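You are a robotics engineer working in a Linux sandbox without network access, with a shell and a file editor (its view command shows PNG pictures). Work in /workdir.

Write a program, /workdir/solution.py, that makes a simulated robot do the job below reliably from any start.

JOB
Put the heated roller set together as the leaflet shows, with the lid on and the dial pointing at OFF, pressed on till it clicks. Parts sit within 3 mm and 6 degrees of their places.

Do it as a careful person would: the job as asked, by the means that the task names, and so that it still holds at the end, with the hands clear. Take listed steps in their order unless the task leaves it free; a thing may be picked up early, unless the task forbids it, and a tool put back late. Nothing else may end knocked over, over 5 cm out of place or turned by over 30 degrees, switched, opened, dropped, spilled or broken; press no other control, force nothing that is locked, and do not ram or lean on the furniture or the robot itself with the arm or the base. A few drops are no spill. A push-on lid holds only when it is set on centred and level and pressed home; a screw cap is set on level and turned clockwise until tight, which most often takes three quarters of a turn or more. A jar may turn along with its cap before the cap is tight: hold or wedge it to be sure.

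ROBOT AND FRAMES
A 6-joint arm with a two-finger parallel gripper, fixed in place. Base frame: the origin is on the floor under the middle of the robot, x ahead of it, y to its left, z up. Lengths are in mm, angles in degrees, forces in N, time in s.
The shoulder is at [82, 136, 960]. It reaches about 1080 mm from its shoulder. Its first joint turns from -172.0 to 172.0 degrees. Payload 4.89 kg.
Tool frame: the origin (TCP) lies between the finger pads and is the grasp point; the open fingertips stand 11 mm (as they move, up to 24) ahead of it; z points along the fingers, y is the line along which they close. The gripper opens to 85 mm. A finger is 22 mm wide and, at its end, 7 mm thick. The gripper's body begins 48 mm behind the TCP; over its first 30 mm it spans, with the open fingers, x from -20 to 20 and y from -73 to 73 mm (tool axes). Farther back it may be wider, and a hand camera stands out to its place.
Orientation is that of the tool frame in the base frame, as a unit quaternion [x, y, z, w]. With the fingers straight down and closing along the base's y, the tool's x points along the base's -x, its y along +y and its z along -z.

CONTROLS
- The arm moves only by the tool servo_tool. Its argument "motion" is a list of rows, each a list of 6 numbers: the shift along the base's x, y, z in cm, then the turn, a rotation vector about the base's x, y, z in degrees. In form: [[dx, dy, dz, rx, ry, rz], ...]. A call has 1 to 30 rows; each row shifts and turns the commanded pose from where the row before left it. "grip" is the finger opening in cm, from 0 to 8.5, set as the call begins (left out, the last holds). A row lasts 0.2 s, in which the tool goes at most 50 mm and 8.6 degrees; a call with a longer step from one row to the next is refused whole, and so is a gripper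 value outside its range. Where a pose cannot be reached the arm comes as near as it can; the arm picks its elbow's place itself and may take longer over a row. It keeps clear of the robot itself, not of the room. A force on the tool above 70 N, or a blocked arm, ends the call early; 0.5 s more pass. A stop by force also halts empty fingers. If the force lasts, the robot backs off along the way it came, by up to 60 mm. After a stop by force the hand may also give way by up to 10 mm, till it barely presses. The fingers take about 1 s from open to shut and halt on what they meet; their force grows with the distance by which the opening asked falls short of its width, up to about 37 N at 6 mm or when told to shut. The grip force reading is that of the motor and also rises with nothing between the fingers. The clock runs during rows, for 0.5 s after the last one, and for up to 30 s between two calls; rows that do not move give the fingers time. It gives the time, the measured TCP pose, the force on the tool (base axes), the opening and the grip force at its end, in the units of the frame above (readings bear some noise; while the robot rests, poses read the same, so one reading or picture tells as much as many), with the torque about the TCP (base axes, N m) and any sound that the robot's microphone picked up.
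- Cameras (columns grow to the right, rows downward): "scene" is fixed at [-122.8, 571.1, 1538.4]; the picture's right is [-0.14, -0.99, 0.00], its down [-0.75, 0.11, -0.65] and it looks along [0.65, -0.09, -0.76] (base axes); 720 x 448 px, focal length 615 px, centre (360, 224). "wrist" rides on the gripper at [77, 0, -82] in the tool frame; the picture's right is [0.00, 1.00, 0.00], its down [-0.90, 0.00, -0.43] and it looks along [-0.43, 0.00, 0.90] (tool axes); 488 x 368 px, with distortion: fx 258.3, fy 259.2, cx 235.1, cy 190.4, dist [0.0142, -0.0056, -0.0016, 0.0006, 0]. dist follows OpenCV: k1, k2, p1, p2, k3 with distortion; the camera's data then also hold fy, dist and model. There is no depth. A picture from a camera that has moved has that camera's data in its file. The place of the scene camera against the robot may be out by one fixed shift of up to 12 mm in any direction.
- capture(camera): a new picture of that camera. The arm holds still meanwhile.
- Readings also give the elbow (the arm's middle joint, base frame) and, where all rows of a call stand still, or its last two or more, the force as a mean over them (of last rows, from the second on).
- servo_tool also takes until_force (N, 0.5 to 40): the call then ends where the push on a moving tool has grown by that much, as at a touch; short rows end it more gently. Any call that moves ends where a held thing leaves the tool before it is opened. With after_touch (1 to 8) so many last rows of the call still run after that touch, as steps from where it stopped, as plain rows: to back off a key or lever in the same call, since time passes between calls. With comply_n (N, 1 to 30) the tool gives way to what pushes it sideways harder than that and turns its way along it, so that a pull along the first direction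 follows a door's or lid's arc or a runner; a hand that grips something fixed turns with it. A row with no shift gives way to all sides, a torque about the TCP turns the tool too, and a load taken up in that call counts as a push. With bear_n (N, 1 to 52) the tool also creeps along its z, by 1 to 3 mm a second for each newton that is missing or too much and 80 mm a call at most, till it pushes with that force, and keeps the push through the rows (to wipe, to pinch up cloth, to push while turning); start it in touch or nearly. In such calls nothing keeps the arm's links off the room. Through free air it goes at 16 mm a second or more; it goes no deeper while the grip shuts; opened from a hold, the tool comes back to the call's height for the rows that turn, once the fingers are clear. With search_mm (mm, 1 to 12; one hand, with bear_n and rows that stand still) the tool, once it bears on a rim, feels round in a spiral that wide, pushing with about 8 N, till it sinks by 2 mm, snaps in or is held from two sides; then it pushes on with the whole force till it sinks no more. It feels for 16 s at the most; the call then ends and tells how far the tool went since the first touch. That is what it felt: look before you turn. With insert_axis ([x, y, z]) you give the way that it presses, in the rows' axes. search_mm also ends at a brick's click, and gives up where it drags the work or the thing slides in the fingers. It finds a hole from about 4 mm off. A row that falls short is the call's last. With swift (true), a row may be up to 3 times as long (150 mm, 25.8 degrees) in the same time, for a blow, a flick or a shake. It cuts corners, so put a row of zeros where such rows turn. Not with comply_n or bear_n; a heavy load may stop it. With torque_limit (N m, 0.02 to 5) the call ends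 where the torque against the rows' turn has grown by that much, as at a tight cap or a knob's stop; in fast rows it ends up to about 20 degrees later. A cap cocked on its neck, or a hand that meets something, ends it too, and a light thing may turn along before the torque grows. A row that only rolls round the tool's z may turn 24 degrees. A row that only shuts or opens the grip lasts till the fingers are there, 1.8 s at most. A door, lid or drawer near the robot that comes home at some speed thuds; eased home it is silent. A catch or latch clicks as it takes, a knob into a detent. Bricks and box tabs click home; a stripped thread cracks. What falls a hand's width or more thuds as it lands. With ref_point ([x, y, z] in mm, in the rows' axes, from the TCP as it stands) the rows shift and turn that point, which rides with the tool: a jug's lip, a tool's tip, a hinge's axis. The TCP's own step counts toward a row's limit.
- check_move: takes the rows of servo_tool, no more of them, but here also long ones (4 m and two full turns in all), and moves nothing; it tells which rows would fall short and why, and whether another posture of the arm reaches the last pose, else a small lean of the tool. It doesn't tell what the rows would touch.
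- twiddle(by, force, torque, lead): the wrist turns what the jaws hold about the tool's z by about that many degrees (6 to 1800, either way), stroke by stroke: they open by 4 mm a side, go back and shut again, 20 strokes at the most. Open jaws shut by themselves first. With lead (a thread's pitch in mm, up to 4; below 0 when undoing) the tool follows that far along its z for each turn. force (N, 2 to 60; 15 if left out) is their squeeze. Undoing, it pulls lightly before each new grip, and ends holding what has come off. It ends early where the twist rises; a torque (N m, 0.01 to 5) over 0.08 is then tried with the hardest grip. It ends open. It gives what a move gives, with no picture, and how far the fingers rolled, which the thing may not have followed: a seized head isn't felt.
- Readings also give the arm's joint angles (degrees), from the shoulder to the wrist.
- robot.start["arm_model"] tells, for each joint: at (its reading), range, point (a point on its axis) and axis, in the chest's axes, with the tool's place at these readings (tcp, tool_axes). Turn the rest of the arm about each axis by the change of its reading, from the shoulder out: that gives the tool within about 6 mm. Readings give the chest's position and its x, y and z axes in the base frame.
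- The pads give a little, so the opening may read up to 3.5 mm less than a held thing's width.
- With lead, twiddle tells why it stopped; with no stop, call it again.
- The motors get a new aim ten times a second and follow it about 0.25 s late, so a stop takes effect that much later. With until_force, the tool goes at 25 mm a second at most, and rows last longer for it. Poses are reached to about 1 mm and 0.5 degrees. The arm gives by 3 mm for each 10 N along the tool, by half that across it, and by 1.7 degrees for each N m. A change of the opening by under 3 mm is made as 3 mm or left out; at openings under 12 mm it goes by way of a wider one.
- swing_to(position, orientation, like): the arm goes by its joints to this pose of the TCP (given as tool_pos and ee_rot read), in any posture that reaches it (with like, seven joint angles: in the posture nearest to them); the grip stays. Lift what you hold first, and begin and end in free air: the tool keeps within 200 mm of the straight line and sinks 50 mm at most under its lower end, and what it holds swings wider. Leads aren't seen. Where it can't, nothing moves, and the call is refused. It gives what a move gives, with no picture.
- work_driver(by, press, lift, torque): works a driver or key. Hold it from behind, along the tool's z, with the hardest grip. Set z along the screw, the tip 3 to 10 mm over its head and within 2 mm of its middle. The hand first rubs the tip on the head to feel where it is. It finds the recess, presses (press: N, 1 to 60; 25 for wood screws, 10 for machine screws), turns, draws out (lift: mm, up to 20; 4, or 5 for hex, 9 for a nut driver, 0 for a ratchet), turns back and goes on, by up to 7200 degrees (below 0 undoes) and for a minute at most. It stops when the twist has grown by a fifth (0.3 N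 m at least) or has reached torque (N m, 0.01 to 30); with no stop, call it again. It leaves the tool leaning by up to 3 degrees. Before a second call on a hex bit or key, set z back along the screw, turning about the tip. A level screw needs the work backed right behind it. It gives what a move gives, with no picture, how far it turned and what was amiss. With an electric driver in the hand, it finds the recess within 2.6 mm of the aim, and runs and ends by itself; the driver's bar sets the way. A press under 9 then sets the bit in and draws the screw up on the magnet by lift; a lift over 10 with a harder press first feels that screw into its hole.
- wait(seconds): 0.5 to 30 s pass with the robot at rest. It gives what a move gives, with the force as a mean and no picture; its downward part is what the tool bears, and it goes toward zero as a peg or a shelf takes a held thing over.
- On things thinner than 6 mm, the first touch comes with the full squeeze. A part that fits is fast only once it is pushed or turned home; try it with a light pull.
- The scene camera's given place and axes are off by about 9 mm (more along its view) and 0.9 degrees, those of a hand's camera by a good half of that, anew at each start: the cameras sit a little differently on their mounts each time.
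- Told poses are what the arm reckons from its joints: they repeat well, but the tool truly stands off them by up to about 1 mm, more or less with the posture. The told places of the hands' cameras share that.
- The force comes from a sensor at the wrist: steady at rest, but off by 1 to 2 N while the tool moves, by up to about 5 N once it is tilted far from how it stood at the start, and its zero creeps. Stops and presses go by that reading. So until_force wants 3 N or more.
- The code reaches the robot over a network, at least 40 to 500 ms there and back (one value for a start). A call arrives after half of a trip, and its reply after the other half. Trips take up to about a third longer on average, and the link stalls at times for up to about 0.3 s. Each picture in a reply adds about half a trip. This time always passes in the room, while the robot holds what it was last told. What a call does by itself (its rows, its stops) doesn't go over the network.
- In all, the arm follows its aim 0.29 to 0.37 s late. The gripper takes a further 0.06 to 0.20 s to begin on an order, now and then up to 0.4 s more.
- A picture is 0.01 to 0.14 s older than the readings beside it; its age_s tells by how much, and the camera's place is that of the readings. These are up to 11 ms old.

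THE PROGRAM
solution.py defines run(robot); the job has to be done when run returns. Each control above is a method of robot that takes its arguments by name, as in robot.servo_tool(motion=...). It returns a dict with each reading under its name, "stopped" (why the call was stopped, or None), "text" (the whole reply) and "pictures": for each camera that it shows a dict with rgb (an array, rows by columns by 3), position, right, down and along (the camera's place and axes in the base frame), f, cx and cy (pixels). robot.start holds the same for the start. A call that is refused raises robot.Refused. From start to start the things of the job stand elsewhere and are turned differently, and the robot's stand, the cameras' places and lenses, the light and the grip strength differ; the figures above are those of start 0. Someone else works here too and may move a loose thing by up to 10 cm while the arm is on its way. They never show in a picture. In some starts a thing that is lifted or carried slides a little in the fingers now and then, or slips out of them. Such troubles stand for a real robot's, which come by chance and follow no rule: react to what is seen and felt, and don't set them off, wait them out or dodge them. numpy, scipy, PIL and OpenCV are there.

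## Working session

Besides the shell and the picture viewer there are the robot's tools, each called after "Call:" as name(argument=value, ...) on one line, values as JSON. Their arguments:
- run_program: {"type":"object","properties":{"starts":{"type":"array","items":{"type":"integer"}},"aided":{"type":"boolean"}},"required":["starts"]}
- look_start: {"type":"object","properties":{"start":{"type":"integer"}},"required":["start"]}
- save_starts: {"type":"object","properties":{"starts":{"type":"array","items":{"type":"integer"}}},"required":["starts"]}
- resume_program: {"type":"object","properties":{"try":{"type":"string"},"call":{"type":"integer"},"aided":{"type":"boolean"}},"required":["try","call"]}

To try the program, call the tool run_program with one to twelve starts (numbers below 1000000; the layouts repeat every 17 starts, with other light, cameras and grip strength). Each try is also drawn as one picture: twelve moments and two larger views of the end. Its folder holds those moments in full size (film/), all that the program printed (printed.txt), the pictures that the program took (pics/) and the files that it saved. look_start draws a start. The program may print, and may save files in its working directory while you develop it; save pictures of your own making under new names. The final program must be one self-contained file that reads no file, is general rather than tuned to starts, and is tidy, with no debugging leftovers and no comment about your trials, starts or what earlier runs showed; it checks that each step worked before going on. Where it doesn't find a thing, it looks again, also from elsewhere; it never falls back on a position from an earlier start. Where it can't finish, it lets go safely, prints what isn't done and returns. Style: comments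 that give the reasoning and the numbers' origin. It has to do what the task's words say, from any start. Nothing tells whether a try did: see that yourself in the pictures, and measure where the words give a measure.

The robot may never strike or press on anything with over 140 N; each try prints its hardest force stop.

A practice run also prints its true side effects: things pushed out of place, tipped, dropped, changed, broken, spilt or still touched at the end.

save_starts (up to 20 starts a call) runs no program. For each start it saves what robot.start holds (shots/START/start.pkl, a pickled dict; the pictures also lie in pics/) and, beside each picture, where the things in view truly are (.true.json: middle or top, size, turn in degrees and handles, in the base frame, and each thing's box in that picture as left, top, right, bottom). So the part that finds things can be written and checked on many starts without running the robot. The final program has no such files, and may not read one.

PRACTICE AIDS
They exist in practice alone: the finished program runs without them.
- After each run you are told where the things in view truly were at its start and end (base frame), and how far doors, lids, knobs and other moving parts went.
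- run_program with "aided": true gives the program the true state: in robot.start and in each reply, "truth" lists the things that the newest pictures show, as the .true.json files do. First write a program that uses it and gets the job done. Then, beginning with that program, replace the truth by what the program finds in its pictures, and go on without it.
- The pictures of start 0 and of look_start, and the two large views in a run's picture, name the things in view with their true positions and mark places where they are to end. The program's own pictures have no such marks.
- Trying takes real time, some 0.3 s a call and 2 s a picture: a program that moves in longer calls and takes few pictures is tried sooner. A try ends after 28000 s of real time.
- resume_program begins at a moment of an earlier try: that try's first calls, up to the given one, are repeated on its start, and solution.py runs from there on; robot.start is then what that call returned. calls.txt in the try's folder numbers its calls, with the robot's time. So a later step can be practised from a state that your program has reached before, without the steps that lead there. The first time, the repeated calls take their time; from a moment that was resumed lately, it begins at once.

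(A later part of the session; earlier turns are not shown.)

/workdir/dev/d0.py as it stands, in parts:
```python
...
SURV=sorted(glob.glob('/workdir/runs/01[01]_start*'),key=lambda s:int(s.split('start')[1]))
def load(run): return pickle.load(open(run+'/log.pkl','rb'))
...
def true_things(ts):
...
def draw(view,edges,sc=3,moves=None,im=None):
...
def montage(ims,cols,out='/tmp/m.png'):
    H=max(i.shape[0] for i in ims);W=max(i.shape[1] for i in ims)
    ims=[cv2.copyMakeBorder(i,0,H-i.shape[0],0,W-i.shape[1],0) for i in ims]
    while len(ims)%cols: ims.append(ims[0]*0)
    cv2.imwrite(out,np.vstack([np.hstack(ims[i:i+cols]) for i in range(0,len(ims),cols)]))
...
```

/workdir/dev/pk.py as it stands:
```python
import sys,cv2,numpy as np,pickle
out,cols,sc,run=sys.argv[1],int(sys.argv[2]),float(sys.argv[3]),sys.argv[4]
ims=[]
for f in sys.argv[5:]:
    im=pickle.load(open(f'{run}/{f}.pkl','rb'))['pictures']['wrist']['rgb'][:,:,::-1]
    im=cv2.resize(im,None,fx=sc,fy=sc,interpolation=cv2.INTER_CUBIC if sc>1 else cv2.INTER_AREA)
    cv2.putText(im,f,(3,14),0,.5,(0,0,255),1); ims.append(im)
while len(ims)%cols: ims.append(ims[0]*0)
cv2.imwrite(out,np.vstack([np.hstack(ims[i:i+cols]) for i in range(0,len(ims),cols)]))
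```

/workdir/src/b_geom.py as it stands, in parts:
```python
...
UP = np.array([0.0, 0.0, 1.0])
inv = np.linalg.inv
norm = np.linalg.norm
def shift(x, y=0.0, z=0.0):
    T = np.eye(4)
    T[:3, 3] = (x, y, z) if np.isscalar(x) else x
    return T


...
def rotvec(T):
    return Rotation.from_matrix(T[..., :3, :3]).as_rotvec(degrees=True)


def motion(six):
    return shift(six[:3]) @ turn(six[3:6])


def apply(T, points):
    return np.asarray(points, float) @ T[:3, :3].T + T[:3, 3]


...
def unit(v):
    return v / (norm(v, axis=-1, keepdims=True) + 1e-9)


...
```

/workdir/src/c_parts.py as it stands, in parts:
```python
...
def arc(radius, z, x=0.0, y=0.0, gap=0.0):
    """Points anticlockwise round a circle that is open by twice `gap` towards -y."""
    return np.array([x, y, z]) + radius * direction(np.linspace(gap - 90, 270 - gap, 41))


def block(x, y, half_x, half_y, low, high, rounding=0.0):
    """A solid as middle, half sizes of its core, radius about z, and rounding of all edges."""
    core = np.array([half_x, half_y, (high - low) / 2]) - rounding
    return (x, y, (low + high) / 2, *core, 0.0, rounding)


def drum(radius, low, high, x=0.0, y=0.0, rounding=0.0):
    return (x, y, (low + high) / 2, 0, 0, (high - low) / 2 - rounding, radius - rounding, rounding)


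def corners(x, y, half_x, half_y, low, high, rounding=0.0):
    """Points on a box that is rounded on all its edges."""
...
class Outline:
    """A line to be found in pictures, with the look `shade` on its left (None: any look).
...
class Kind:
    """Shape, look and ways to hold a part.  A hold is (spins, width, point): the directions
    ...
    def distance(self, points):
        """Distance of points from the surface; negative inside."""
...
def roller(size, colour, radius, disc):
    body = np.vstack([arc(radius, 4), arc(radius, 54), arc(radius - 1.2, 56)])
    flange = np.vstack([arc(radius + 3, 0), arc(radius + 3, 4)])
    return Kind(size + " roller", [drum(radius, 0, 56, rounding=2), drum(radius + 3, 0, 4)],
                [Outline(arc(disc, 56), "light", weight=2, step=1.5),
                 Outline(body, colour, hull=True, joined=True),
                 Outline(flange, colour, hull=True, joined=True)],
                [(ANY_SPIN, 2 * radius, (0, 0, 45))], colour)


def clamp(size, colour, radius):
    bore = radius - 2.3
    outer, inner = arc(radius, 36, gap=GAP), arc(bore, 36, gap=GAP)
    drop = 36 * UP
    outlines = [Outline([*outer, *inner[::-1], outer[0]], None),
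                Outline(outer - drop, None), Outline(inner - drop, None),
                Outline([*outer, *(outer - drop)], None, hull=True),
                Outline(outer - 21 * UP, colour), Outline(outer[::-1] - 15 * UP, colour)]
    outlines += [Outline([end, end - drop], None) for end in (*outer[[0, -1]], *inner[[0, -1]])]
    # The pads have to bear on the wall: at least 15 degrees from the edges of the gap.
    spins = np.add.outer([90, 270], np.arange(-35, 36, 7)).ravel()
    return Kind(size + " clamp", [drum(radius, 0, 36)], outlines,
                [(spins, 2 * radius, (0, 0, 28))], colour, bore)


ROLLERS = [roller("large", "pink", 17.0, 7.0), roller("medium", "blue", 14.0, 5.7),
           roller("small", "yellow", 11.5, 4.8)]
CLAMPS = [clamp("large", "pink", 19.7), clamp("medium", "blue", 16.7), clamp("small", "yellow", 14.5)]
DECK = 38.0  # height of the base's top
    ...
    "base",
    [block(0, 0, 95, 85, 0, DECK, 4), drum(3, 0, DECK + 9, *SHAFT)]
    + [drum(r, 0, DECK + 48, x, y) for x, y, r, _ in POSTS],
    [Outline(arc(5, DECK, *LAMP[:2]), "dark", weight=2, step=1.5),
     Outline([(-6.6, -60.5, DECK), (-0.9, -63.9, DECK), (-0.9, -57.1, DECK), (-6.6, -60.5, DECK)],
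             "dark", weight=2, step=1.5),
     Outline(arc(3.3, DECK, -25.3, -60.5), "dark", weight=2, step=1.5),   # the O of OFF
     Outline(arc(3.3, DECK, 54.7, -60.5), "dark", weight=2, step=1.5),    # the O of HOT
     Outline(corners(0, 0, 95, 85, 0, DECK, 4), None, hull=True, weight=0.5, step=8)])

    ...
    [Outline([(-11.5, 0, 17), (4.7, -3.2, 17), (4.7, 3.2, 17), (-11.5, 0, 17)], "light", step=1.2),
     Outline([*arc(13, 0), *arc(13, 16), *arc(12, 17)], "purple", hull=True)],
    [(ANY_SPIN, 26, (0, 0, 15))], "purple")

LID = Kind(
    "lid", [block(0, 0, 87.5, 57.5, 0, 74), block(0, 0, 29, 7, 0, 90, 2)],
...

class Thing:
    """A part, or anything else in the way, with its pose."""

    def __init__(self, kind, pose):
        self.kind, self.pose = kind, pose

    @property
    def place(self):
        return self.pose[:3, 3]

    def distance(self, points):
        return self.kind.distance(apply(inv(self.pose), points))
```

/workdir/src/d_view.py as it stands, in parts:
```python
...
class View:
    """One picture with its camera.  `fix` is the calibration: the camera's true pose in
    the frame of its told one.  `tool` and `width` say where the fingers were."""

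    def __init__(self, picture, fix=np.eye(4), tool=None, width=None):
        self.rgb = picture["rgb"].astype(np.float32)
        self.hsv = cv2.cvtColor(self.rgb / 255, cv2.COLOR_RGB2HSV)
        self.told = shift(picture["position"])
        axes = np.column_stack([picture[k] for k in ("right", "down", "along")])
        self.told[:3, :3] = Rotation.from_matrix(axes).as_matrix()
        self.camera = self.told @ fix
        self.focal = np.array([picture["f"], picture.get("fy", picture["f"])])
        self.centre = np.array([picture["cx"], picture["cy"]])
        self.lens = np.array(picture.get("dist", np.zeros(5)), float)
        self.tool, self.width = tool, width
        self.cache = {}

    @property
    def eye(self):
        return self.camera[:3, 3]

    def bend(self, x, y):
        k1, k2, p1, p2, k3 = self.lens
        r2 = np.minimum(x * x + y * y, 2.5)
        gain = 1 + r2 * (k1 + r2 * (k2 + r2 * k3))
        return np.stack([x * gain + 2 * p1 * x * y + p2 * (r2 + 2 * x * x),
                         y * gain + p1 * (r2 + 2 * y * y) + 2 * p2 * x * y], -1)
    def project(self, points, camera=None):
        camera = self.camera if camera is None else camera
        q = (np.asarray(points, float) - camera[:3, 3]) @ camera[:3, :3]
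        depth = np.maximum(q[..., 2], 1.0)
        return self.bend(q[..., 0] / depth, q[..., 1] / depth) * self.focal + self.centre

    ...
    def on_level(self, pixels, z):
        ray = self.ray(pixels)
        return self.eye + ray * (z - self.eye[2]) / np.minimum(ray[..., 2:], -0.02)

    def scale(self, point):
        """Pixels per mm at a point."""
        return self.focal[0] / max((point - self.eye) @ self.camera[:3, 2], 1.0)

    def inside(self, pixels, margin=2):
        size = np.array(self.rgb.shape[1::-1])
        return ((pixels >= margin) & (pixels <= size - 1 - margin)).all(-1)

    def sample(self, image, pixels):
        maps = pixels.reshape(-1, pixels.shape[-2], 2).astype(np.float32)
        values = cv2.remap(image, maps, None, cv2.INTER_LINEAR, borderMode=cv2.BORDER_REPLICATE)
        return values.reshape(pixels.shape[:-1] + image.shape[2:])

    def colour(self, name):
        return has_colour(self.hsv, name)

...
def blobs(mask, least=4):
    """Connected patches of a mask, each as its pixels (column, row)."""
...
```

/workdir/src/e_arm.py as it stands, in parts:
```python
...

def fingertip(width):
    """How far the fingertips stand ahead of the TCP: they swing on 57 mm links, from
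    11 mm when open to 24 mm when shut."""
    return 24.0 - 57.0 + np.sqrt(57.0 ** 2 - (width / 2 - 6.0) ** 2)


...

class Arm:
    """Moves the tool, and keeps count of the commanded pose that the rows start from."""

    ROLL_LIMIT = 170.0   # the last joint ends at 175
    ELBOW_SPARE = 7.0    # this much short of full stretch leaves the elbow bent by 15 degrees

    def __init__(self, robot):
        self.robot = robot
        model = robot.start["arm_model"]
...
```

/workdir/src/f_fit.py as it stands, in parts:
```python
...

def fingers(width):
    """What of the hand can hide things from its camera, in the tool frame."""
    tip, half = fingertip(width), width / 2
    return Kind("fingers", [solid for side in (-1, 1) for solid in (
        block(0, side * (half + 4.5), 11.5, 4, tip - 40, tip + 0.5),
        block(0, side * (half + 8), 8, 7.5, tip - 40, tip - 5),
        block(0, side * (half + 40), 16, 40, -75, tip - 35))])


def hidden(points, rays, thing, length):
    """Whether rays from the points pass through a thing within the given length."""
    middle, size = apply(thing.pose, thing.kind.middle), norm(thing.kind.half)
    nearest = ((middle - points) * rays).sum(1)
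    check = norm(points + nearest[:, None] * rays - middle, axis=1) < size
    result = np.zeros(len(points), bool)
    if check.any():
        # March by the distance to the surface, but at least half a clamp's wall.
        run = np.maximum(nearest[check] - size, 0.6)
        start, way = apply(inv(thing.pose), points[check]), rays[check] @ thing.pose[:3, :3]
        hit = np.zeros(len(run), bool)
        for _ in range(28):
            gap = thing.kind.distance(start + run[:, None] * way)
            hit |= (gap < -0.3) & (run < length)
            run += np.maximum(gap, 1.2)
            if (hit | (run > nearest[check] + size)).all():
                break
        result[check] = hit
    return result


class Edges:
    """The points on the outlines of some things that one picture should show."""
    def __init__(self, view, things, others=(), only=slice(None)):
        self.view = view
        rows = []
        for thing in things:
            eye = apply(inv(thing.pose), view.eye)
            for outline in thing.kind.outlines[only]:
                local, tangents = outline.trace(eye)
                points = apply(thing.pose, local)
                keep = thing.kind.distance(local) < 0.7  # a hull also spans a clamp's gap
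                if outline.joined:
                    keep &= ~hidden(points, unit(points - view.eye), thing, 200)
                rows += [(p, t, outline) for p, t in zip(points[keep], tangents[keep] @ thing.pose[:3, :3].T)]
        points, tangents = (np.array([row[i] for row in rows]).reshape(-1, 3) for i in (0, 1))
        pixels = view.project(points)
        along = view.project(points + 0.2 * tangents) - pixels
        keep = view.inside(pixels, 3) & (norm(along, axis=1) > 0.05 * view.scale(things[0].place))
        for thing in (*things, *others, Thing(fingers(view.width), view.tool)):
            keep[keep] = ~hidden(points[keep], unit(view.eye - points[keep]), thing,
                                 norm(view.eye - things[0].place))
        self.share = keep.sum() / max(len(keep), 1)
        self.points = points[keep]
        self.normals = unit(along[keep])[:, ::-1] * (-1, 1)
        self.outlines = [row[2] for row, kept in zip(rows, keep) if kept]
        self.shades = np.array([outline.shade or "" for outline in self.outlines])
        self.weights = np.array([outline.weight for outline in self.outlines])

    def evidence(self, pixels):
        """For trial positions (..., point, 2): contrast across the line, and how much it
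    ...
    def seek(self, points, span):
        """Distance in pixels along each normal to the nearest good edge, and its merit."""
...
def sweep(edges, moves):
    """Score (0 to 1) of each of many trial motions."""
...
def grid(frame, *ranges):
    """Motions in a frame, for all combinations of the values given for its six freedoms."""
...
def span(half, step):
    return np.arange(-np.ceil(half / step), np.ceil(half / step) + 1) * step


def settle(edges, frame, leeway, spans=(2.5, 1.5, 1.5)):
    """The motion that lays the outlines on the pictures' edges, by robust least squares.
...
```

```bash
cd /workdir; python - <<'E'
s=open('src/f_fit.py').read()
s=s.replace('''                keep = thing.kind.distance(local) < 0.7  # a hull also spans a clamp's gap
''','''                # A hull also spans a clamp's gap, where there is nothing to see.
                keep = thing.kind.distance(local) < (0.7 if outline.hull else np.inf)
''')
s=s.replace('''        for thing in (*things, *others, Thing(fingers(view.width), view.tool)):
''','''        for thing in (*things, *others, *view.hand):
''')
i=s.index('def fingers'); j=s.index('def hidden')
s=s[:i]+s[j:]
open('src/f_fit.py','w').write(s)
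s=open('src/e_arm.py').read()
i=s.index('def fingertip'); j=s.index('class Arm')
hand=s[i:j]; s=s[:i]+s[j:]
open('src/e_arm.py','w').write(s)
s=open('src/c_parts.py').read()
s+='''

# ---------------------------------------------------------------- the hand

'''+hand.rstrip()+'''


def fingers(width):
    """What of the hand can hide things from its camera, in the tool frame."""
    tip, half = fingertip(width), width / 2
    return Kind("fingers", [solid for side in (-1, 1) for solid in (
        block(0, side * (half + 4), 11, 3.7, tip - 39, tip + 0.5),
        block(0, side * (half + 8), 7, 7.5, tip - 40, tip - 6),
        block(0, side * (half + 41), 16, 40, -75, tip - 35))] + [block(0, 0, 22, 50, -90, -48)])


# Edges of the fully open pads that the hand's camera sees, in the tool frame.
PAD_EDGES = np.array([[(-10.45, 42.5, -24), (-10.45, 42.5, -1)], [(-5, 42.6, 11), (6, 42.6, 11)],
                      [(8.45, 43.5, 11), (8.45, 48.5, 11)], [(11, 49.3, -24), (11, 49.3, -1)],
                      [(11, 44.05, -24), (11, 44.05, -1)], [(11, 44.5, -26.2), (11, 48, -26.2)]])
PADS = Kind("pads", [drum(1, 0, 1)],
            [Outline(edge * (1, side, 1), None, step=1) for edge in PAD_EDGES for side in (-1, 1)])
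'''
open('src/c_parts.py','w').write(s)
s=open('src/d_view.py').read()
s=s.replace('''    """One picture with its camera.  `fix` is the calibration: the camera's true pose in
    the frame of its told one.  `tool` and `width` say where the fingers were."""

    def __init__(self, picture, fix=np.eye(4), tool=None, width=None):
''','''    """One picture with its camera.  For the hand's camera, `tool` and `width` say where the
    fingers were."""

    def __init__(self, picture, tool=None, width=None):
        self.picture = picture
''')
s=s.replace("self.camera = self.told @ fix","self.camera = self.told")
s=s.replace('''        self.tool, self.width = tool, width
        self.cache = {}
''','''        self.tool, self.width = tool, width
        self.hand = [Thing(fingers(width), tool)] if width is not None else []
        self.cache = {}

    def correct(self, mount, fix):
        """Applies a calibration: the camera's told pose on the tool, and its true pose in the
        frame of the told one.  The camera's pose is told more finely than the tool's."""
        self.camera, self.tool = self.told @ fix, self.told @ inv(mount)
        for thing in self.hand:
            thing.pose = self.tool
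        return self
''')
s=s.replace('''    def colour(self, name):
''','''    def clear(self):
        """Where the hand is not in the way."""
        mask = np.ones(self.rgb.shape[:2], np.uint8)
        for thing in self.hand:
            for x, y, z, a, b, c, *_ in thing.kind.solids:
                pixels = self.project(apply(thing.pose, corners(x, y, a + 1, b + 1, z - c, z + c + 1)))
                cv2.fillConvexPoly(mask, cv2.convexHull(pixels.clip(-3000, 3000).astype(np.int32)), 0)
        return mask > 0

    def colour(self, name):
''')
open('src/d_view.py','w').write(s)
E
cat > src/g_find.py <<'E'
# ---------------------------------------------------------------- calibrating the hand's camera

def roller_tops(views, table):
    """The white discs on the rollers: their rough places, and (view, number, pixel) for each
    time that one was seen."""
    places, sightings = [], []
    for view, kind in itertools.product(views, ROLLERS):
        body = view.colour(kind.colour)
        for pixels in blobs(ndimage.binary_fill_holes(body) & ~body, 8):
            foot = view.on_level(pixels.mean(0), table + kind.height) - kind.height * UP
            thing = Thing(kind, shift(foot))
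            move, found, _ = settle([Edges(view, [thing], only=slice(1))], thing.pose, (3, 3, 0, 0, 0, 0))
            thing.pose = move @ thing.pose
            top = thing.place + kind.height * UP
            if found < 0.7 or settle([Edges(view, [thing])], shift(top), (0, 0, 0, 3, 3, 0))[1] < 0.6:
                continue
            # Told places err by up to 20 mm; rollers stand 60 mm and more apart.
            same = [i for i, place in enumerate(places) if norm(place - top) < 40]
            if not same:
                places.append(top)
            sightings.append((view, same[0] if same else len(places) - 1, view.project(top)))
    return places, sightings


def calibrate(views, table):
    """The camera's told mount, its correction, and the table's height; None if the views do
    not settle them.  Only with the right correction do the rays to a roller's top meet, which
    fixes all but the camera's distance along the tool; the open pads in the picture fix that."""
    mounts = np.array([inv(view.tool) @ view.told for view in views])
    mount = shift(mounts[:, :3, 3].mean(0))
    mount[:3, :3] = Rotation.from_matrix(mounts[:, :3, :3]).mean().as_matrix()
    places, sightings = roller_tops(views, table)
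    if len(sightings) - len(places) < 6:
        return None
    # In the mean of all pictures the room is washed out and only the hand is sharp.
    still = View({**views[0].picture, "rgb": np.mean([view.rgb for view in views], 0)})
    marks = apply(still.told @ inv(mount), [PAD_EDGES[i, 0] * (1, side, 1) for i in (2, 5) for side in (-1, 1)])

    def errors(x, pads):
        fix = motion(x[:6])
        tops = np.column_stack([x[7:].reshape(-1, 2), np.full(len(places), x[6] + ROLLERS[0].height)])
        seen = [view.project(tops[i], view.told @ fix) - pixel for view, i, pixel in sightings]
        seen += [] if pads is None else [*(still.project(marks, still.told @ fix) - pads)]
        # Pixels are good to 0.3; the mount is out by some 5 mm (8 along its view) and 0.5 degrees.
        return np.concatenate([np.ravel(seen) / 0.3, x[:6] / (5, 5, 8, 0.5, 0.5, 0.5), [(x[6] - table) / 30]])

    x = np.concatenate([np.zeros(6), [table], np.ravel([place[:2] for place in places])])
    x = least_squares(errors, x, loss="soft_l1", args=(None,)).x
    pads = Thing(PADS, still.correct(mount, motion(x[:6])).tool)
    moves = grid(pads.pose, span(6, 0.7), span(3.5, 0.7), span(24, 1.2), 0, 0, 0)
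    pads.pose = moves[sweep([Edges(still, [pads])], moves).argmax()] @ pads.pose
    move, found, _ = settle([Edges(still, [pads])], pads.pose, (2, 2, 2, 0.2, 0.2, 0.2))
    result = least_squares(errors, x, loss="soft_l1",
                           args=(still.project(apply(move @ pads.pose @ inv(still.tool), marks)),))
    if found < 0.7 or np.median(abs(result.fun)) > 1.5:
        return None
    return mount, motion(result.x[:6]), result.x[6]
E
cat > /tmp/t.py <<'E'
exec(open('/workdir/dev/d0.py').read())
out={}
for run in SURV:
  D=load(run)
  for n in (7,11):
    vs=[View(l['pic'],l['tool'],l['width']) for l in D['log'][:n]]
    t=time.time()
    mount,fix,z=calibrate(vs,740)
    print(run[-7:],fix[:3,3],rotvec(fix),z.round(2),'%.1fs'%(time.time()-t),end=' | ')
    out[run]=mount,fix,z
  print()
pickle.dump(out,open('/tmp/fix.pkl','wb'))
E
python /tmp/t.py
cat >> dev/d0.py <<'E'
def views_of(run,n=99):
    D=load(run); mount,fix,z=pickle.load(open('/tmp/fix.pkl','rb'))[run]
    ts={}
    for tr in [D['start']['truth']]+[l['truth'] for l in D['log']]:
        for t in tr: ts[t['name'],tuple(t['centre'])]=t
    return [View(l['pic'],l['tool'],l['width']).correct(mount,fix) for l in D['log'][:n]],true_things(ts.values()),z,ts
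E
```

```text
_start0 [ 4.53  0.93 -2.05] [ 0.43 -0.15 -0.28] 739.52 0.9s | _start0 [ 4.45  1.01 -2.12] [ 0.45 -0.14 -0.29] 739.7 0.9s | 
_start1 [ 2.66  4.47 -2.79] [-0.23 -0.03 -0.51] 740.11 0.9s | _start1 [ 2.63  4.47 -2.81] [-0.22  0.01 -0.53] 740.33 1.0s | 
_start2 [ 2.31 -5.58 -2.35] [ 0.39 -0.08 -0.12] 740.3 0.7s | _start2 [ 1.94 -5.66 -2.43] [ 0.36  0.11 -0.19] 740.49 1.0s | 
_start3 [-0.38  0.55 -6.61] [-0.59 -0.22 -0.08] 739.38 0.7s | _start3 [-0.26  0.68 -6.69] [-0.52 -0.25 -0.09] 739.83 0.9s | 
_start4 [-0.76  5.47 17.16] [ 0.03 -0.27 -0.23] 738.94 0.8s | _start4 [-0.87  5.58 17.07] [ 0.13 -0.22 -0.25] 739.65 0.9s | 
_start5 [2.68 2.35 1.82] [ 0.01 -0.39  0.16] 740.0 0.8s | _start5 [2.65 2.36 1.79] [ 0.01 -0.39  0.16] 740.07 1.0s | 
_start6 [ 2.96 -3.73  1.68] [-0.51  0.14  0.42] 740.25 0.7s | _start6 [ 2.86 -3.81  1.74] [-0.54  0.18  0.39] 740.2 0.9s | 
_start7 [ 0.98  3.54 -5.7 ] [-0.44 -0.16  0.11] 739.38 0.8s | _start7 [ 0.92  3.51 -5.71] [-0.44 -0.17  0.11] 739.76 1.0s | 
_start8 [-3.59 -2.88  5.54] [-0.27  0.02 -0.77] 739.07 0.8s | _start8 [-3.6  -2.83  5.5 ] [-0.25  0.05 -0.78] 739.38 1.1s | 
_start9 [ 4.57  1.25 -0.3 ] [ 0.08 -0.33 -0.02] 740.19 0.7s | _start9 [ 4.68  1.17 -0.3 ] [ 0.02 -0.38 -0.02] 739.9 0.9s | 
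start10 [2.96 4.89 0.45] [-0.27  0.54 -0.11] 739.97 0.9s | start10 [2.97 4.92 0.45] [-0.27  0.55 -0.12] 739.9 1.0s | 
start11 [ 3.91 -1.56 -2.83] [0.28 0.72 0.12] 739.57 0.8s | start11 [ 3.86 -1.54 -2.81] [0.29 0.75 0.11] 739.63 1.1s | 
start13 [-1.53  3.92 -4.18] [-0.16 -0.27 -0.23] 739.97 0.7s | start13 [-1.58  3.93 -4.16] [-0.11 -0.25 -0.25] 740.35 1.0s | 
start16 [-5.14 -3.86  2.79] [-0.06  0.64  0.48] 740.17 0.7s | start16 [-5.16 -3.98  2.81] [-0.12  0.64  0.49] 739.96 0.8s | 
```

```bash
cd /workdir; cat > /tmp/dim.py <<'E'
exec(open('/workdir/dev/d0.py').read())
from collections import defaultdict
S=defaultdict(list)
def stat(x,E,tag):
    for e in E:
        if not len(e.points): continue
        sc=e.view.scale(x.place)
        if sc<1.15: continue
        o,m=e.seek(e.points,2.5); loc=apply(inv(x.pose),e.points)
        for i,ol in enumerate(x.kind.outlines):
            k=np.array([q is ol for q in e.outlines])&(m>.4)
            groups={'':k}
            if ol.hull:
                z=loc[:,2]; lo,hi=ol.points[:,2].min(),ol.points[:,2].max()
                groups={'lo':k&(z<lo+1.5),'hi':k&(z>hi-2.5),'mid':k&(z>=lo+1.5)&(z<=hi-2.5)}
            if x.kind.bore and i==0:
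                r=np.hypot(loc[:,0],loc[:,1]); groups={'out':k&(r>x.kind.radius-.2),'in':k&(r<x.kind.bore+.2),'end':k&(r>x.kind.bore+.2)&(r<x.kind.radius-.2)}
            for g,kk in groups.items(): S[x.kind.name,i,g]+=list(o[kk]/sc)
mount,fix,z=pickle.load(open('/tmp/fix.pkl','rb'))[SURV[0]]
sets=[views_of(r)[:3] for r in SURV]
vs=[]
for f in sorted(glob.glob('/workdir/runs/004_start0/*.pkl')):
    p=pickle.load(open(f,'rb'))['pictures']['wrist']; vs.append(View(p,np.eye(4),85).correct(mount,fix))
sets.append((vs,sets[0][1],740))
for vs,th,z in sets:
    for x in th:
        oth=[o for o in th if o is not x]
        x.pose=settle([Edges(v,[x],oth) for v in vs],x.pose,(2,2,.3,0,0,2))[0]@x.pose
        for v in vs:
            if v.scale(x.place)<1.15: continue
            y=Thing(x.kind,settle([Edges(v,[x],oth)],x.pose,(.3,.3,.1,0,0,.1))[0]@x.pose)
            stat(y,[Edges(v,[y],oth)],0)
last=None
for k in sorted(S):
    if k[0]!=last: print('\n'+k[0],end=': '); last=k[0]
    if len(S[k])>20: print('%d%s %.2f(%.2f)'%(k[1],k[2],np.median(S[k]),np.subtract(*np.percentile(S[k],[75,25]))/1.35),end='  ')
E
python /tmp/dim.py; python dev/pk.py /tmp/m.png 2 2 runs/004_start0 p20 p24 p30 p35
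```

```text
base: 0 -0.14(0.09)  1 0.11(0.25)  2 0.38(0.29)  3 0.32(0.34)  4hi -0.67(0.50)  4lo -1.00(1.14)  4mid -0.31(0.91)  
dial: 0 0.17(0.31)  1hi -0.29(0.19)  1lo -0.05(0.17)  1mid -0.16(0.30)  
guard: 0hi 0.01(0.26)  0lo 0.04(0.27)  1 -0.10(0.25)  2 -0.05(0.28)  3 -0.06(0.39)  4 -0.17(0.29)  5 -0.15(0.22)  
large clamp: 0end -0.30(0.31)  0in 0.13(0.25)  0out 0.28(0.28)  1 0.12(0.36)  2 0.11(0.43)  3hi 0.27(0.26)  3lo 0.08(0.34)  3mid 0.15(0.36)  4 0.81(0.31)  5 0.04(0.39)  6 0.23(0.49)  7 -0.25(0.54)  8 -0.26(0.95)  9 0.54(1.62)  
large roller: 0 -0.09(0.13)  1hi -0.26(0.48)  1mid -0.00(0.15)  2hi -0.38(0.25)  2lo -0.04(0.28)  
lid: 1lo -0.09(0.37)  1mid -0.80(0.54)  
medium clamp: 0in 0.14(0.34)  0out 0.20(0.30)  1 0.13(0.25)  2 0.10(0.37)  3hi 0.25(0.25)  3lo 0.12(0.22)  3mid 0.04(0.21)  4 0.69(0.43)  5 0.06(0.26)  6 0.03(0.17)  7 -0.06(0.18)  9 -0.12(0.53)  
medium roller: 0 0.01(0.10)  1hi -0.19(0.30)  1mid -0.04(0.14)  2hi -0.18(0.58)  2lo -0.09(0.28)  
small clamp: 0end 0.08(0.50)  0in 0.36(0.20)  0out 0.06(0.15)  1 0.01(0.28)  2 -0.06(0.31)  3hi 0.05(0.15)  3lo -0.00(0.25)  3mid 0.11(0.22)  4 0.53(0.25)  5 0.10(0.42)  6 0.29(0.60)  7 -0.04(0.43)  8 -0.16(0.64)  9 0.02(0.38)  
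small roller: 0 -0.13(0.11)  1hi -0.25(0.41)  1mid -0.07(0.13)  2hi -0.42(0.41)  2lo -0.09(0.20)  
```

```bash
cd /workdir; cat > /tmp/t.py <<'E'
exec(open('/workdir/dev/d0.py').read())
mount,fix,z=pickle.load(open('/tmp/fix.pkl','rb'))[SURV[0]]
th=views_of(SURV[0])[1]; lid=[x for x in th if x.kind is LID][0]
vs=[]
for f in sorted(glob.glob('/workdir/runs/00[46]_start0/*.pkl')):
    if '006' in f and not f.endswith(('lid_a.pkl','lid_b.pkl')): continue
    p=pickle.load(open(f,'rb'))['pictures']['wrist']; v=View(p,np.eye(4),85).correct(mount,fix)
    if v.inside(v.project(lid.place+50*UP),70) and v.project(lid.place+50*UP)[1]<230: vs.append((-v.scale(lid.place),f,v))
vs.sort(key=lambda x:x[0]); print([(round(a,2),f[-12:]) for a,f,_ in vs])
vs=[v for _,_,v in vs]
ims=[]
for v in vs[:1]+vs[2:5]:
    im=cv2.resize(np.clip((v.rgb-v.rgb.mean())*2+140,0,255).astype(np.uint8)[:,:,::-1],None,fx=2,fy=2,interpolation=cv2.INTER_CUBIC)
    for p in [*corners(0,0,87.5,57.5,0,74),*corners(0,0,29,7,74,90)]:
        q=(v.project(apply(lid.pose,p))+.5)*2-.5; cv2.circle(im,(int(q[0]),int(q[1])),2,(0,0,255),-1)
    ims.append(draw(v,[Edges(v,[lid])],2,im=im))
montage(ims,2)
E
python /tmp/t.py
```

```text
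[(np.float64(-1.3), 't0/lid_b.pkl'), (np.float64(-1.09), 'art0/p38.pkl'), (np.float64(-1.08), 't0/lid_a.pkl'), (np.float64(-1.05), 'art0/p37.pkl'), (np.float64(-1.0), 'art0/p36.pkl')]
```

View /tmp/m.png

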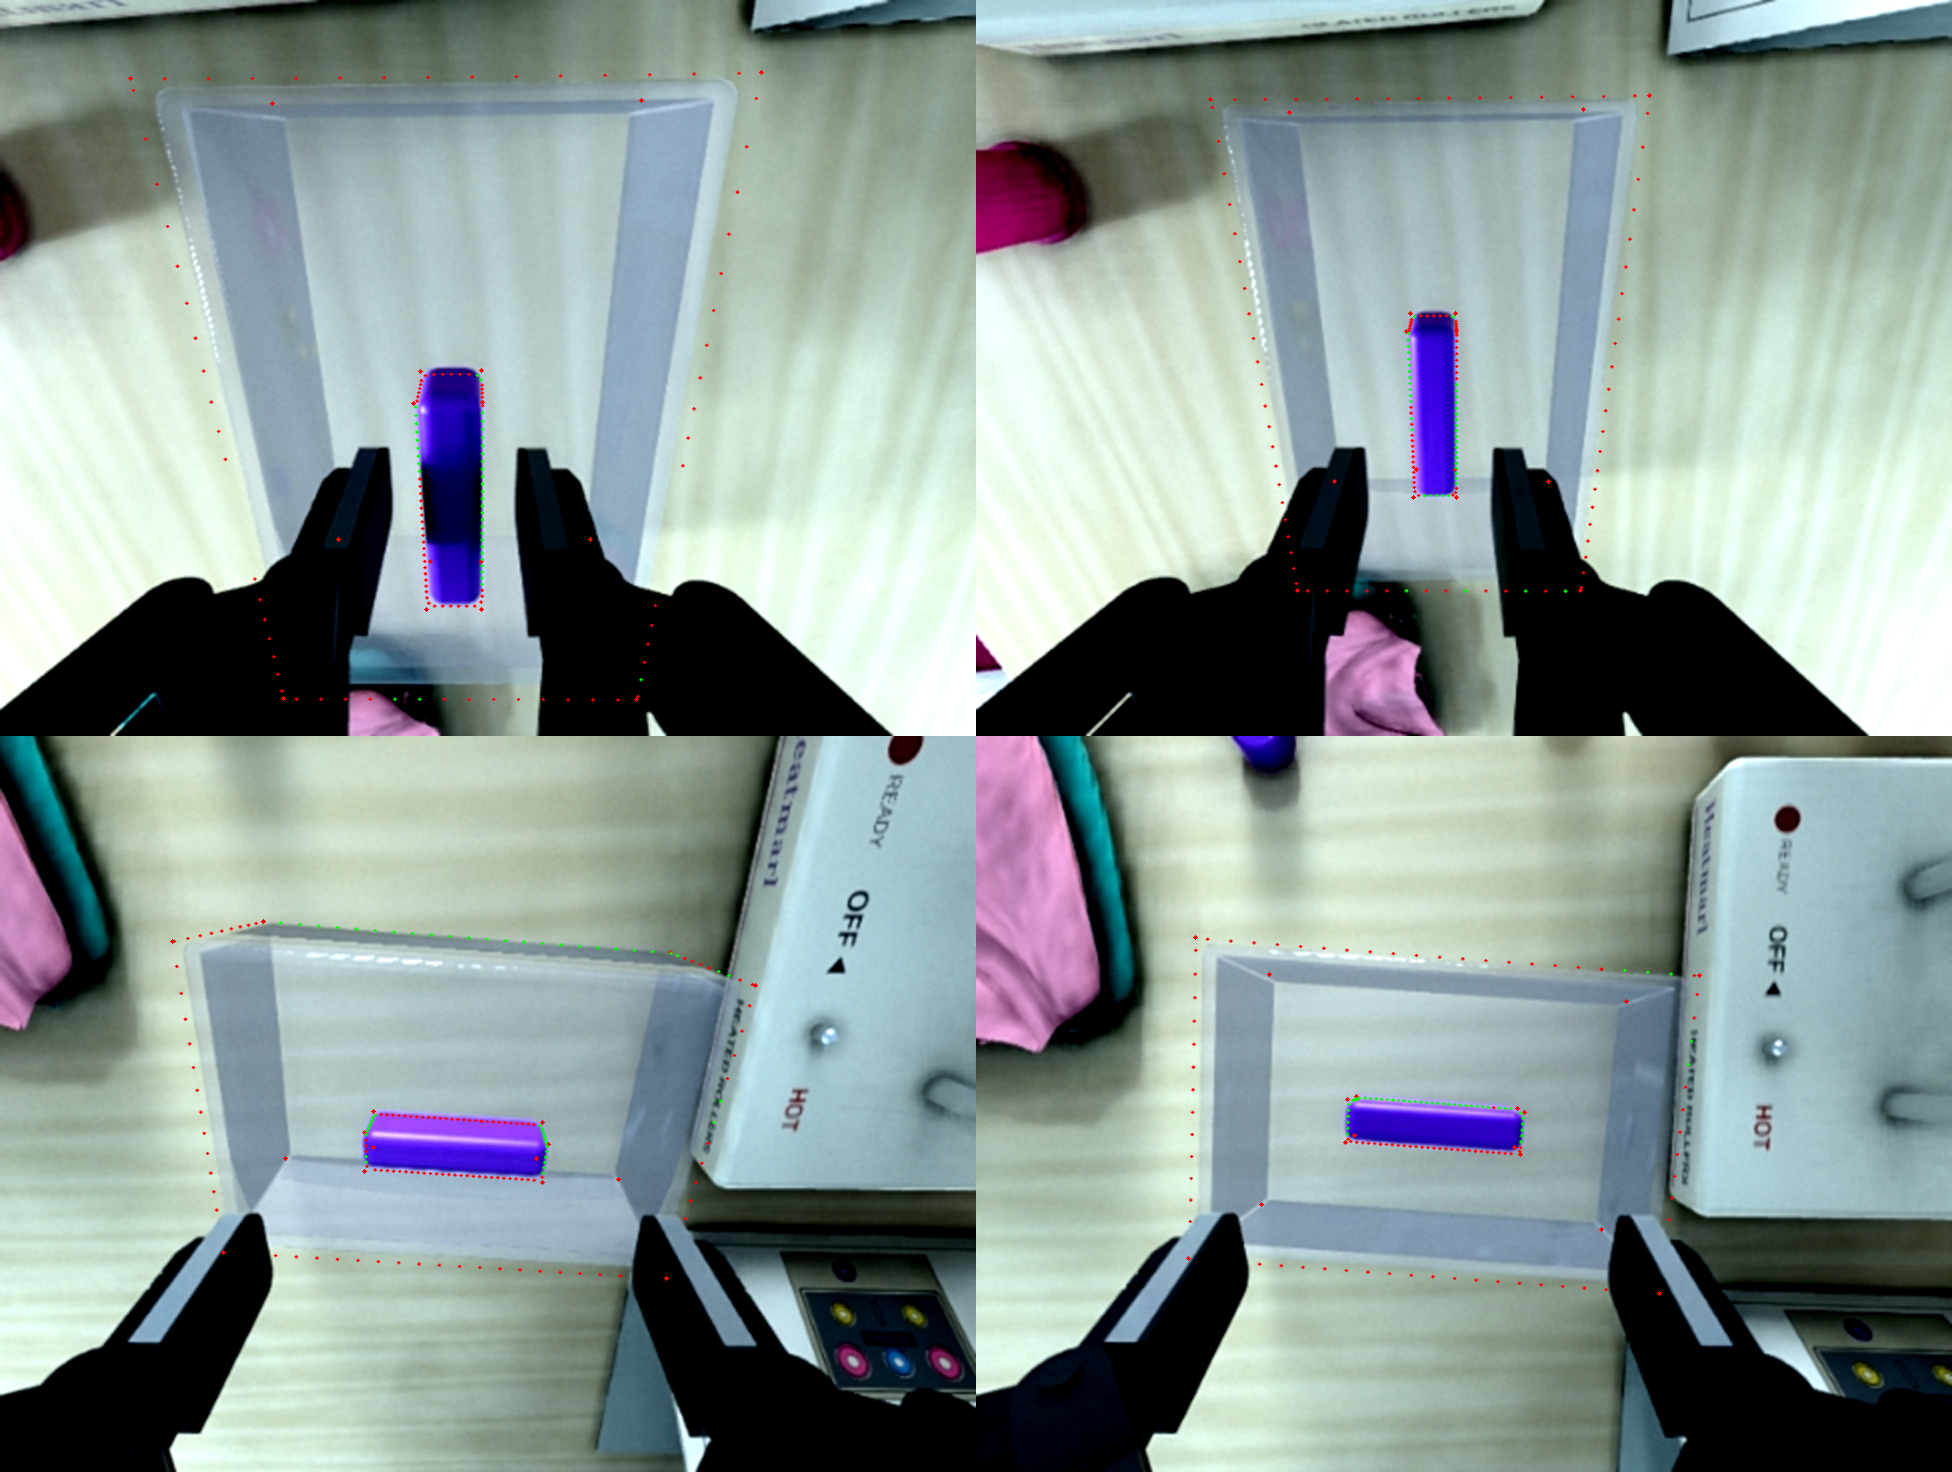

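```bash
cd /workdir; cat > /tmp/dim2.py <<'E'
exec(open('/workdir/dev/d0.py').read())
mount,fix,z=pickle.load(open('/tmp/fix.pkl','rb'))[SURV[0]]
sets=[views_of(r)[:3] for r in SURV]
vs=[]
for f in sorted(glob.glob('/workdir/runs/004_start0/*.pkl'))+glob.glob('/workdir/runs/006_start0/lid_[ab].pkl'):
    p=pickle.load(open(f,'rb'))['pictures']['wrist']; vs.append(View(p,np.eye(4),34 if 'lid' in f else 85).correct(mount,fix))
sets.append((vs,views_of(SURV[0])[1],740))
def tune(kind,build,p,least,steps=(1,.5,.25),refit=None):
    data=[]
    for vs,th,z in sets:
        for x in th:
            if x.kind is kind:
                V=[v for v in vs if v.scale(x.place+x.kind.height*UP)>least and v.inside(v.project(x.place+x.kind.middle),20)]
                if V: data.append((x,V))
    def score(p):
        k=build(p); s=n=0
        for x,V in data:
            for v in V:
                e=Edges(v,[Thing(k,x.pose)])
                if len(e.points): c,m=e.evidence(v.project(e.points)[None]); s+=(np.sqrt(c)*np.sqrt(m)).sum(); n+=m.size
        return s/n
    p=np.array(p,float)
    for st in steps:
        if refit:
            for x,V in data: x.pose=settle([Edges(v,[Thing(build(p),x.pose)]) for v in V],x.pose,(1,1,.1,0,0,1))[0]@x.pose
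        best=score(p)
        for rep in range(4):
            ch=False
            for i in range(len(p)):
                for d in (st,-st):
                    q=p.copy();q[i]+=d; s=score(q)
                    if s>best: best,p,ch=s,q,True; break
            if not ch: break
        print(kind.name,sum(len(V) for _,V in data),p,round(best,4))
    return p
tune(LID,lambda p:Kind('l',[block(0,0,p[0],p[1],p[2],p[3],p[4])],[Outline(corners(0,0,p[0],p[1],p[2],p[3],p[4]),'purple',hull=True)]),[29,7,70,90,3],1.2,refit=1)
tune(LID,lambda p:Kind('l',[block(0,0,p[0],p[1],-p[3],p[2],p[3])],[Outline([q for q in corners(0,0,p[0],p[1],-p[3],p[2],p[3])*1.0 if q[2]>-.01],None,hull=True,step=6)]),[87,57,70,4],1.2)
rect=lambda a,b,z:[(a,b,z),(-a,b,z),(-a,-b,z),(a,-b,z),(a,b,z)]
tune(LID,lambda p:Kind('l',[drum(1,80,81)],[Outline(rect(*p),None,step=6)]),[85.5,55.5,0],1.2)
tune(LID,lambda p:Kind('l',[drum(1,80,81)],[Outline(rect(*p),None,step=6)]),[85,55,66],1.2)
tune(BASE,lambda p:Kind('l',[block(0,0,p[0],p[1],p[2],38,p[3])],[Outline(corners(0,0,p[0],p[1],p[2],38,p[3]),None,hull=True,step=12)]),[95,85,1,5],1.25)
E
python /tmp/dim2.py
```

```text
lid 5 [30.  7. 70. 90.  5.] 0.4037
lid 5 [30.   7.  69.5 90.   5. ] 0.4116
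lid 5 [30.    6.75 69.75 90.    4.5 ] 0.4164
lid 5 [88. 57. 71.  4.] 0.1451
lid 5 [87.5 57.5 71.   4. ] 0.1502
lid 5 [87.5  57.25 70.75  3.75] 0.1543
lid 5 [84.5 54.5  1. ] 0.1559
lid 5 [84.5 54.5  1. ] 0.1559
lid 5 [84.25 54.5   1.25] 0.1562
lid 5 [84. 54. 65.] 0.1367
lid 5 [84.5 54.  64.5] 0.1415
lid 5 [84.5  54.25 64.25] 0.1434
base 41 [95. 85.  3.  6.] 0.4282
base 41 [95. 85.  3.  6.] 0.4282
base 41 [95. 85.  3.  6.] 0.4282
```

```bash
cd /workdir; python - <<'E'
s=open('src/c_parts.py').read()
i=s.index('LID = Kind('); j=s.index('class Thing')
s=s[:i]+'''# The lid is clear, so its inner edges show too.
LID = Kind(
    "lid", [block(0, 0, 87.5, 57.5, 0, 70.5, 4), block(0, 0, 30, 7, 70, 90, 4.5)],
    [Outline(corners(0, 0, 30, 7, 70, 90, 4.5), "purple", hull=True, step=1.5),
     Outline(corners(0, 0, 87.5, 57.5, -4, 70.5, 4).clip((-99, -99, 0)), None, hull=True, step=6)]
    + [Outline(np.array([(1, 1, 1), (-1, 1, 1), (-1, -1, 1), (1, -1, 1), (1, 1, 1)]) * (84.4, 54.4, z),
               None, step=6) for z in (1, 64.5)],
    [((0, 180), 14, (0, 0, 87)), ((90, 270), 60, (0, 0, 87))], "purple")


'''+s[j:]
s=s.replace("block(0, 0, 95, 85, 0, DECK, 4)","block(0, 0, 95, 85, 3, DECK, 6)").replace("corners(0, 0, 95, 85, 0, DECK, 4)","corners(0, 0, 95, 85, 3, DECK, 6)")
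s=s.replace("outer - 21 * UP","outer - 22 * UP").replace("arc(5, DECK","arc(4.9, DECK").replace("arc(3.3, DECK","arc(3.6, DECK")
s=s.replace("[*arc(13, 0), *arc(13, 16), *arc(12, 17)]","[*arc(12.95, 0), *arc(12.95, 15.3), *arc(11.5, 17)]")
s=s.replace("arc(radius, 54), arc(radius - 1.2, 56)","arc(radius, 53.7), arc(radius - 1.5, 56)").replace("arc(radius + 3, 4)]","arc(radius + 3, 3), arc(radius + 2.3, 4)]")
open('src/c_parts.py','w').write(s)
s=open('src/f_fit.py').read()
s=s.replace("        for thing in (*things, *others, *view.hand):\n","        for thing in (t for t in (*things, *others, *view.hand) if t.kind is not LID):\n")
s=s.replace("keep = thing.kind.distance(local) < (0.7 if outline.hull else np.inf)","keep = thing.kind.distance(local) < (0.7 if outline.hull and thing.kind.bore else np.inf)")
open('src/f_fit.py','w').write(s)
E
cat > /tmp/t.py <<'E'
exec(open('/workdir/dev/d0.py').read())
CELL=1.25
def plan_view(view,centre,half,z,image):
    ticks=span(half,CELL)
    pts=np.stack(np.broadcast_arrays(centre[0]+ticks,centre[1]+ticks[:,None],z),-1)
    px=view.project(pts)
    ok=view.inside(px)&(view.sample(view.clear().astype(np.float32),px)>.99)&(unit(view.eye-pts)[...,2]>.55)
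    return view.sample(image,px),ok,pts
def rings(vs,centre,z):
    r=np.hypot(*np.meshgrid(span(26,CELL),span(26,CELL)))
    band=lambda a:(lambda k:(k/k.sum()).astype(np.float32))(np.exp(-((r-a)/1.0)**2))
    tot=0;cnt=0
    for v in vs:
        im,ok,pts=plan_view(v,centre,520,z+36,np.log(v.rgb[...,2]+15))
        ridge=cv2.morphologyEx(im,cv2.MORPH_TOPHAT,cv2.getStructuringElement(cv2.MORPH_ELLIPSE,(7,7)))
        ridge=np.tanh(ridge/.25)*ok
        ok=cv2.erode(ok.astype(np.uint8),np.ones((19,19)))
        tot=tot+np.array([cv2.filter2D(ridge,-1,band(k.radius-1.1)-(band(k.radius-5)+band(k.radius+2.8))/2)*ok for k in CLAMPS]); cnt=cnt+ok
    return tot/(cnt+.5),pts,cnt
ims=[]
for run in SURV:
    vs,th,z,_=views_of(run,7); t=time.time()
    S,pts,cnt=rings(vs,th[0].place,z); s=S.max(0); pk=(s==ndimage.maximum_filter(s,21))&(s>.03)
    P=pts[pk][:,:2]; sc=s[pk]; kk=S.argmax(0)[pk]; cc=cnt[pk]; o=np.argsort(-sc); P,sc,kk,cc=P[o],sc[o],kk[o],cc[o]
    res=[];used=set()
    for x in th:
        if x.kind.bore:
            i=norm(P-x.place[:2],axis=1).argmin(); used.add(i); res.append('%d:%.2f/%d%s%s'%(i,sc[i],cc[i],'' if CLAMPS[kk[i]] is x.kind else '?','' if norm(P[i]-x.place[:2])<2.5 else '!'))
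    print(run[-7:],res,[round(float(sc[i]),2) for i in range(9) if i not in used],'%.1f'%(time.time()-t))
E
python /tmp/t.py
```

```text
_start0 ['1:0.46/3', '4:0.42/3', '3:0.44/1', '0:0.48/4', '2:0.46/2'] [0.15, 0.11, 0.11, 0.11] 1.0
_start1 ['4:0.35/3', '3:0.38/5', '2:0.42/2', '0:0.48/3', '1:0.45/3'] [0.15, 0.15, 0.11, 0.11] 0.9
_start2 ['4:0.27/4!', '3:0.38/3!', '2:0.40/2', '0:0.48/3', '1:0.43/5'] [0.12, 0.1, 0.1, 0.1] 0.9
_start3 ['2:0.43/3', '3:0.41/4', '4:0.40/3', '1:0.45/3', '0:0.46/4'] [0.16, 0.11, 0.11, 0.11] 0.9
_start4 ['2:0.44/3', '1:0.45/2', '4:0.41/3', '0:0.51/2', '3:0.44/3'] [0.14, 0.12, 0.12, 0.11] 0.9
_start5 ['1:0.45/3', '2:0.44/3', '4:0.22/3?!', '0:0.48/2', '3:0.43/3'] [0.19, 0.15, 0.11, 0.11] 0.9
_start6 ['4:0.29/2!', '2:0.43/3', '0:0.46/3', '3:0.41/3', '1:0.46/2'] [0.18, 0.12, 0.11, 0.1] 0.9
_start7 ['3:0.37/3', '2:0.38/5', '1:0.40/3', '0:0.44/3', '4:0.34/5'] [0.1, 0.1, 0.1, 0.1] 0.9
_start8 ['0:0.49/6', '2:0.40/3!', '4:0.36/3', '3:0.38/4', '1:0.45/3'] [0.11, 0.11, 0.1, 0.1] 0.9
_start9 ['2:0.40/2', '0:0.45/4', '4:0.36/3', '1:0.43/4', '3:0.40/3'] [0.11, 0.1, 0.1, 0.1] 0.9
start10 ['3:0.29/3', '2:0.41/5', '4:0.28/3', '0:0.50/4', '1:0.44/5'] [0.13, 0.11, 0.11, 0.11] 0.9
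start11 ['4:0.25/5', '3:0.30/3', '0:0.47/3', '1:0.45/3', '2:0.42/5'] [0.1, 0.1, 0.1, 0.09] 0.9
start13 ['4:0.24/3', '3:0.40/3', '2:0.41/3', '1:0.42/3', '0:0.53/3'] [0.12, 0.11, 0.11, 0.1] 0.9
start16 ['2:0.46/2', '4:0.41/2', '3:0.43/2', '1:0.49/3', '0:0.56/3'] [0.11, 0.11, 0.11, 0.1] 0.9
```

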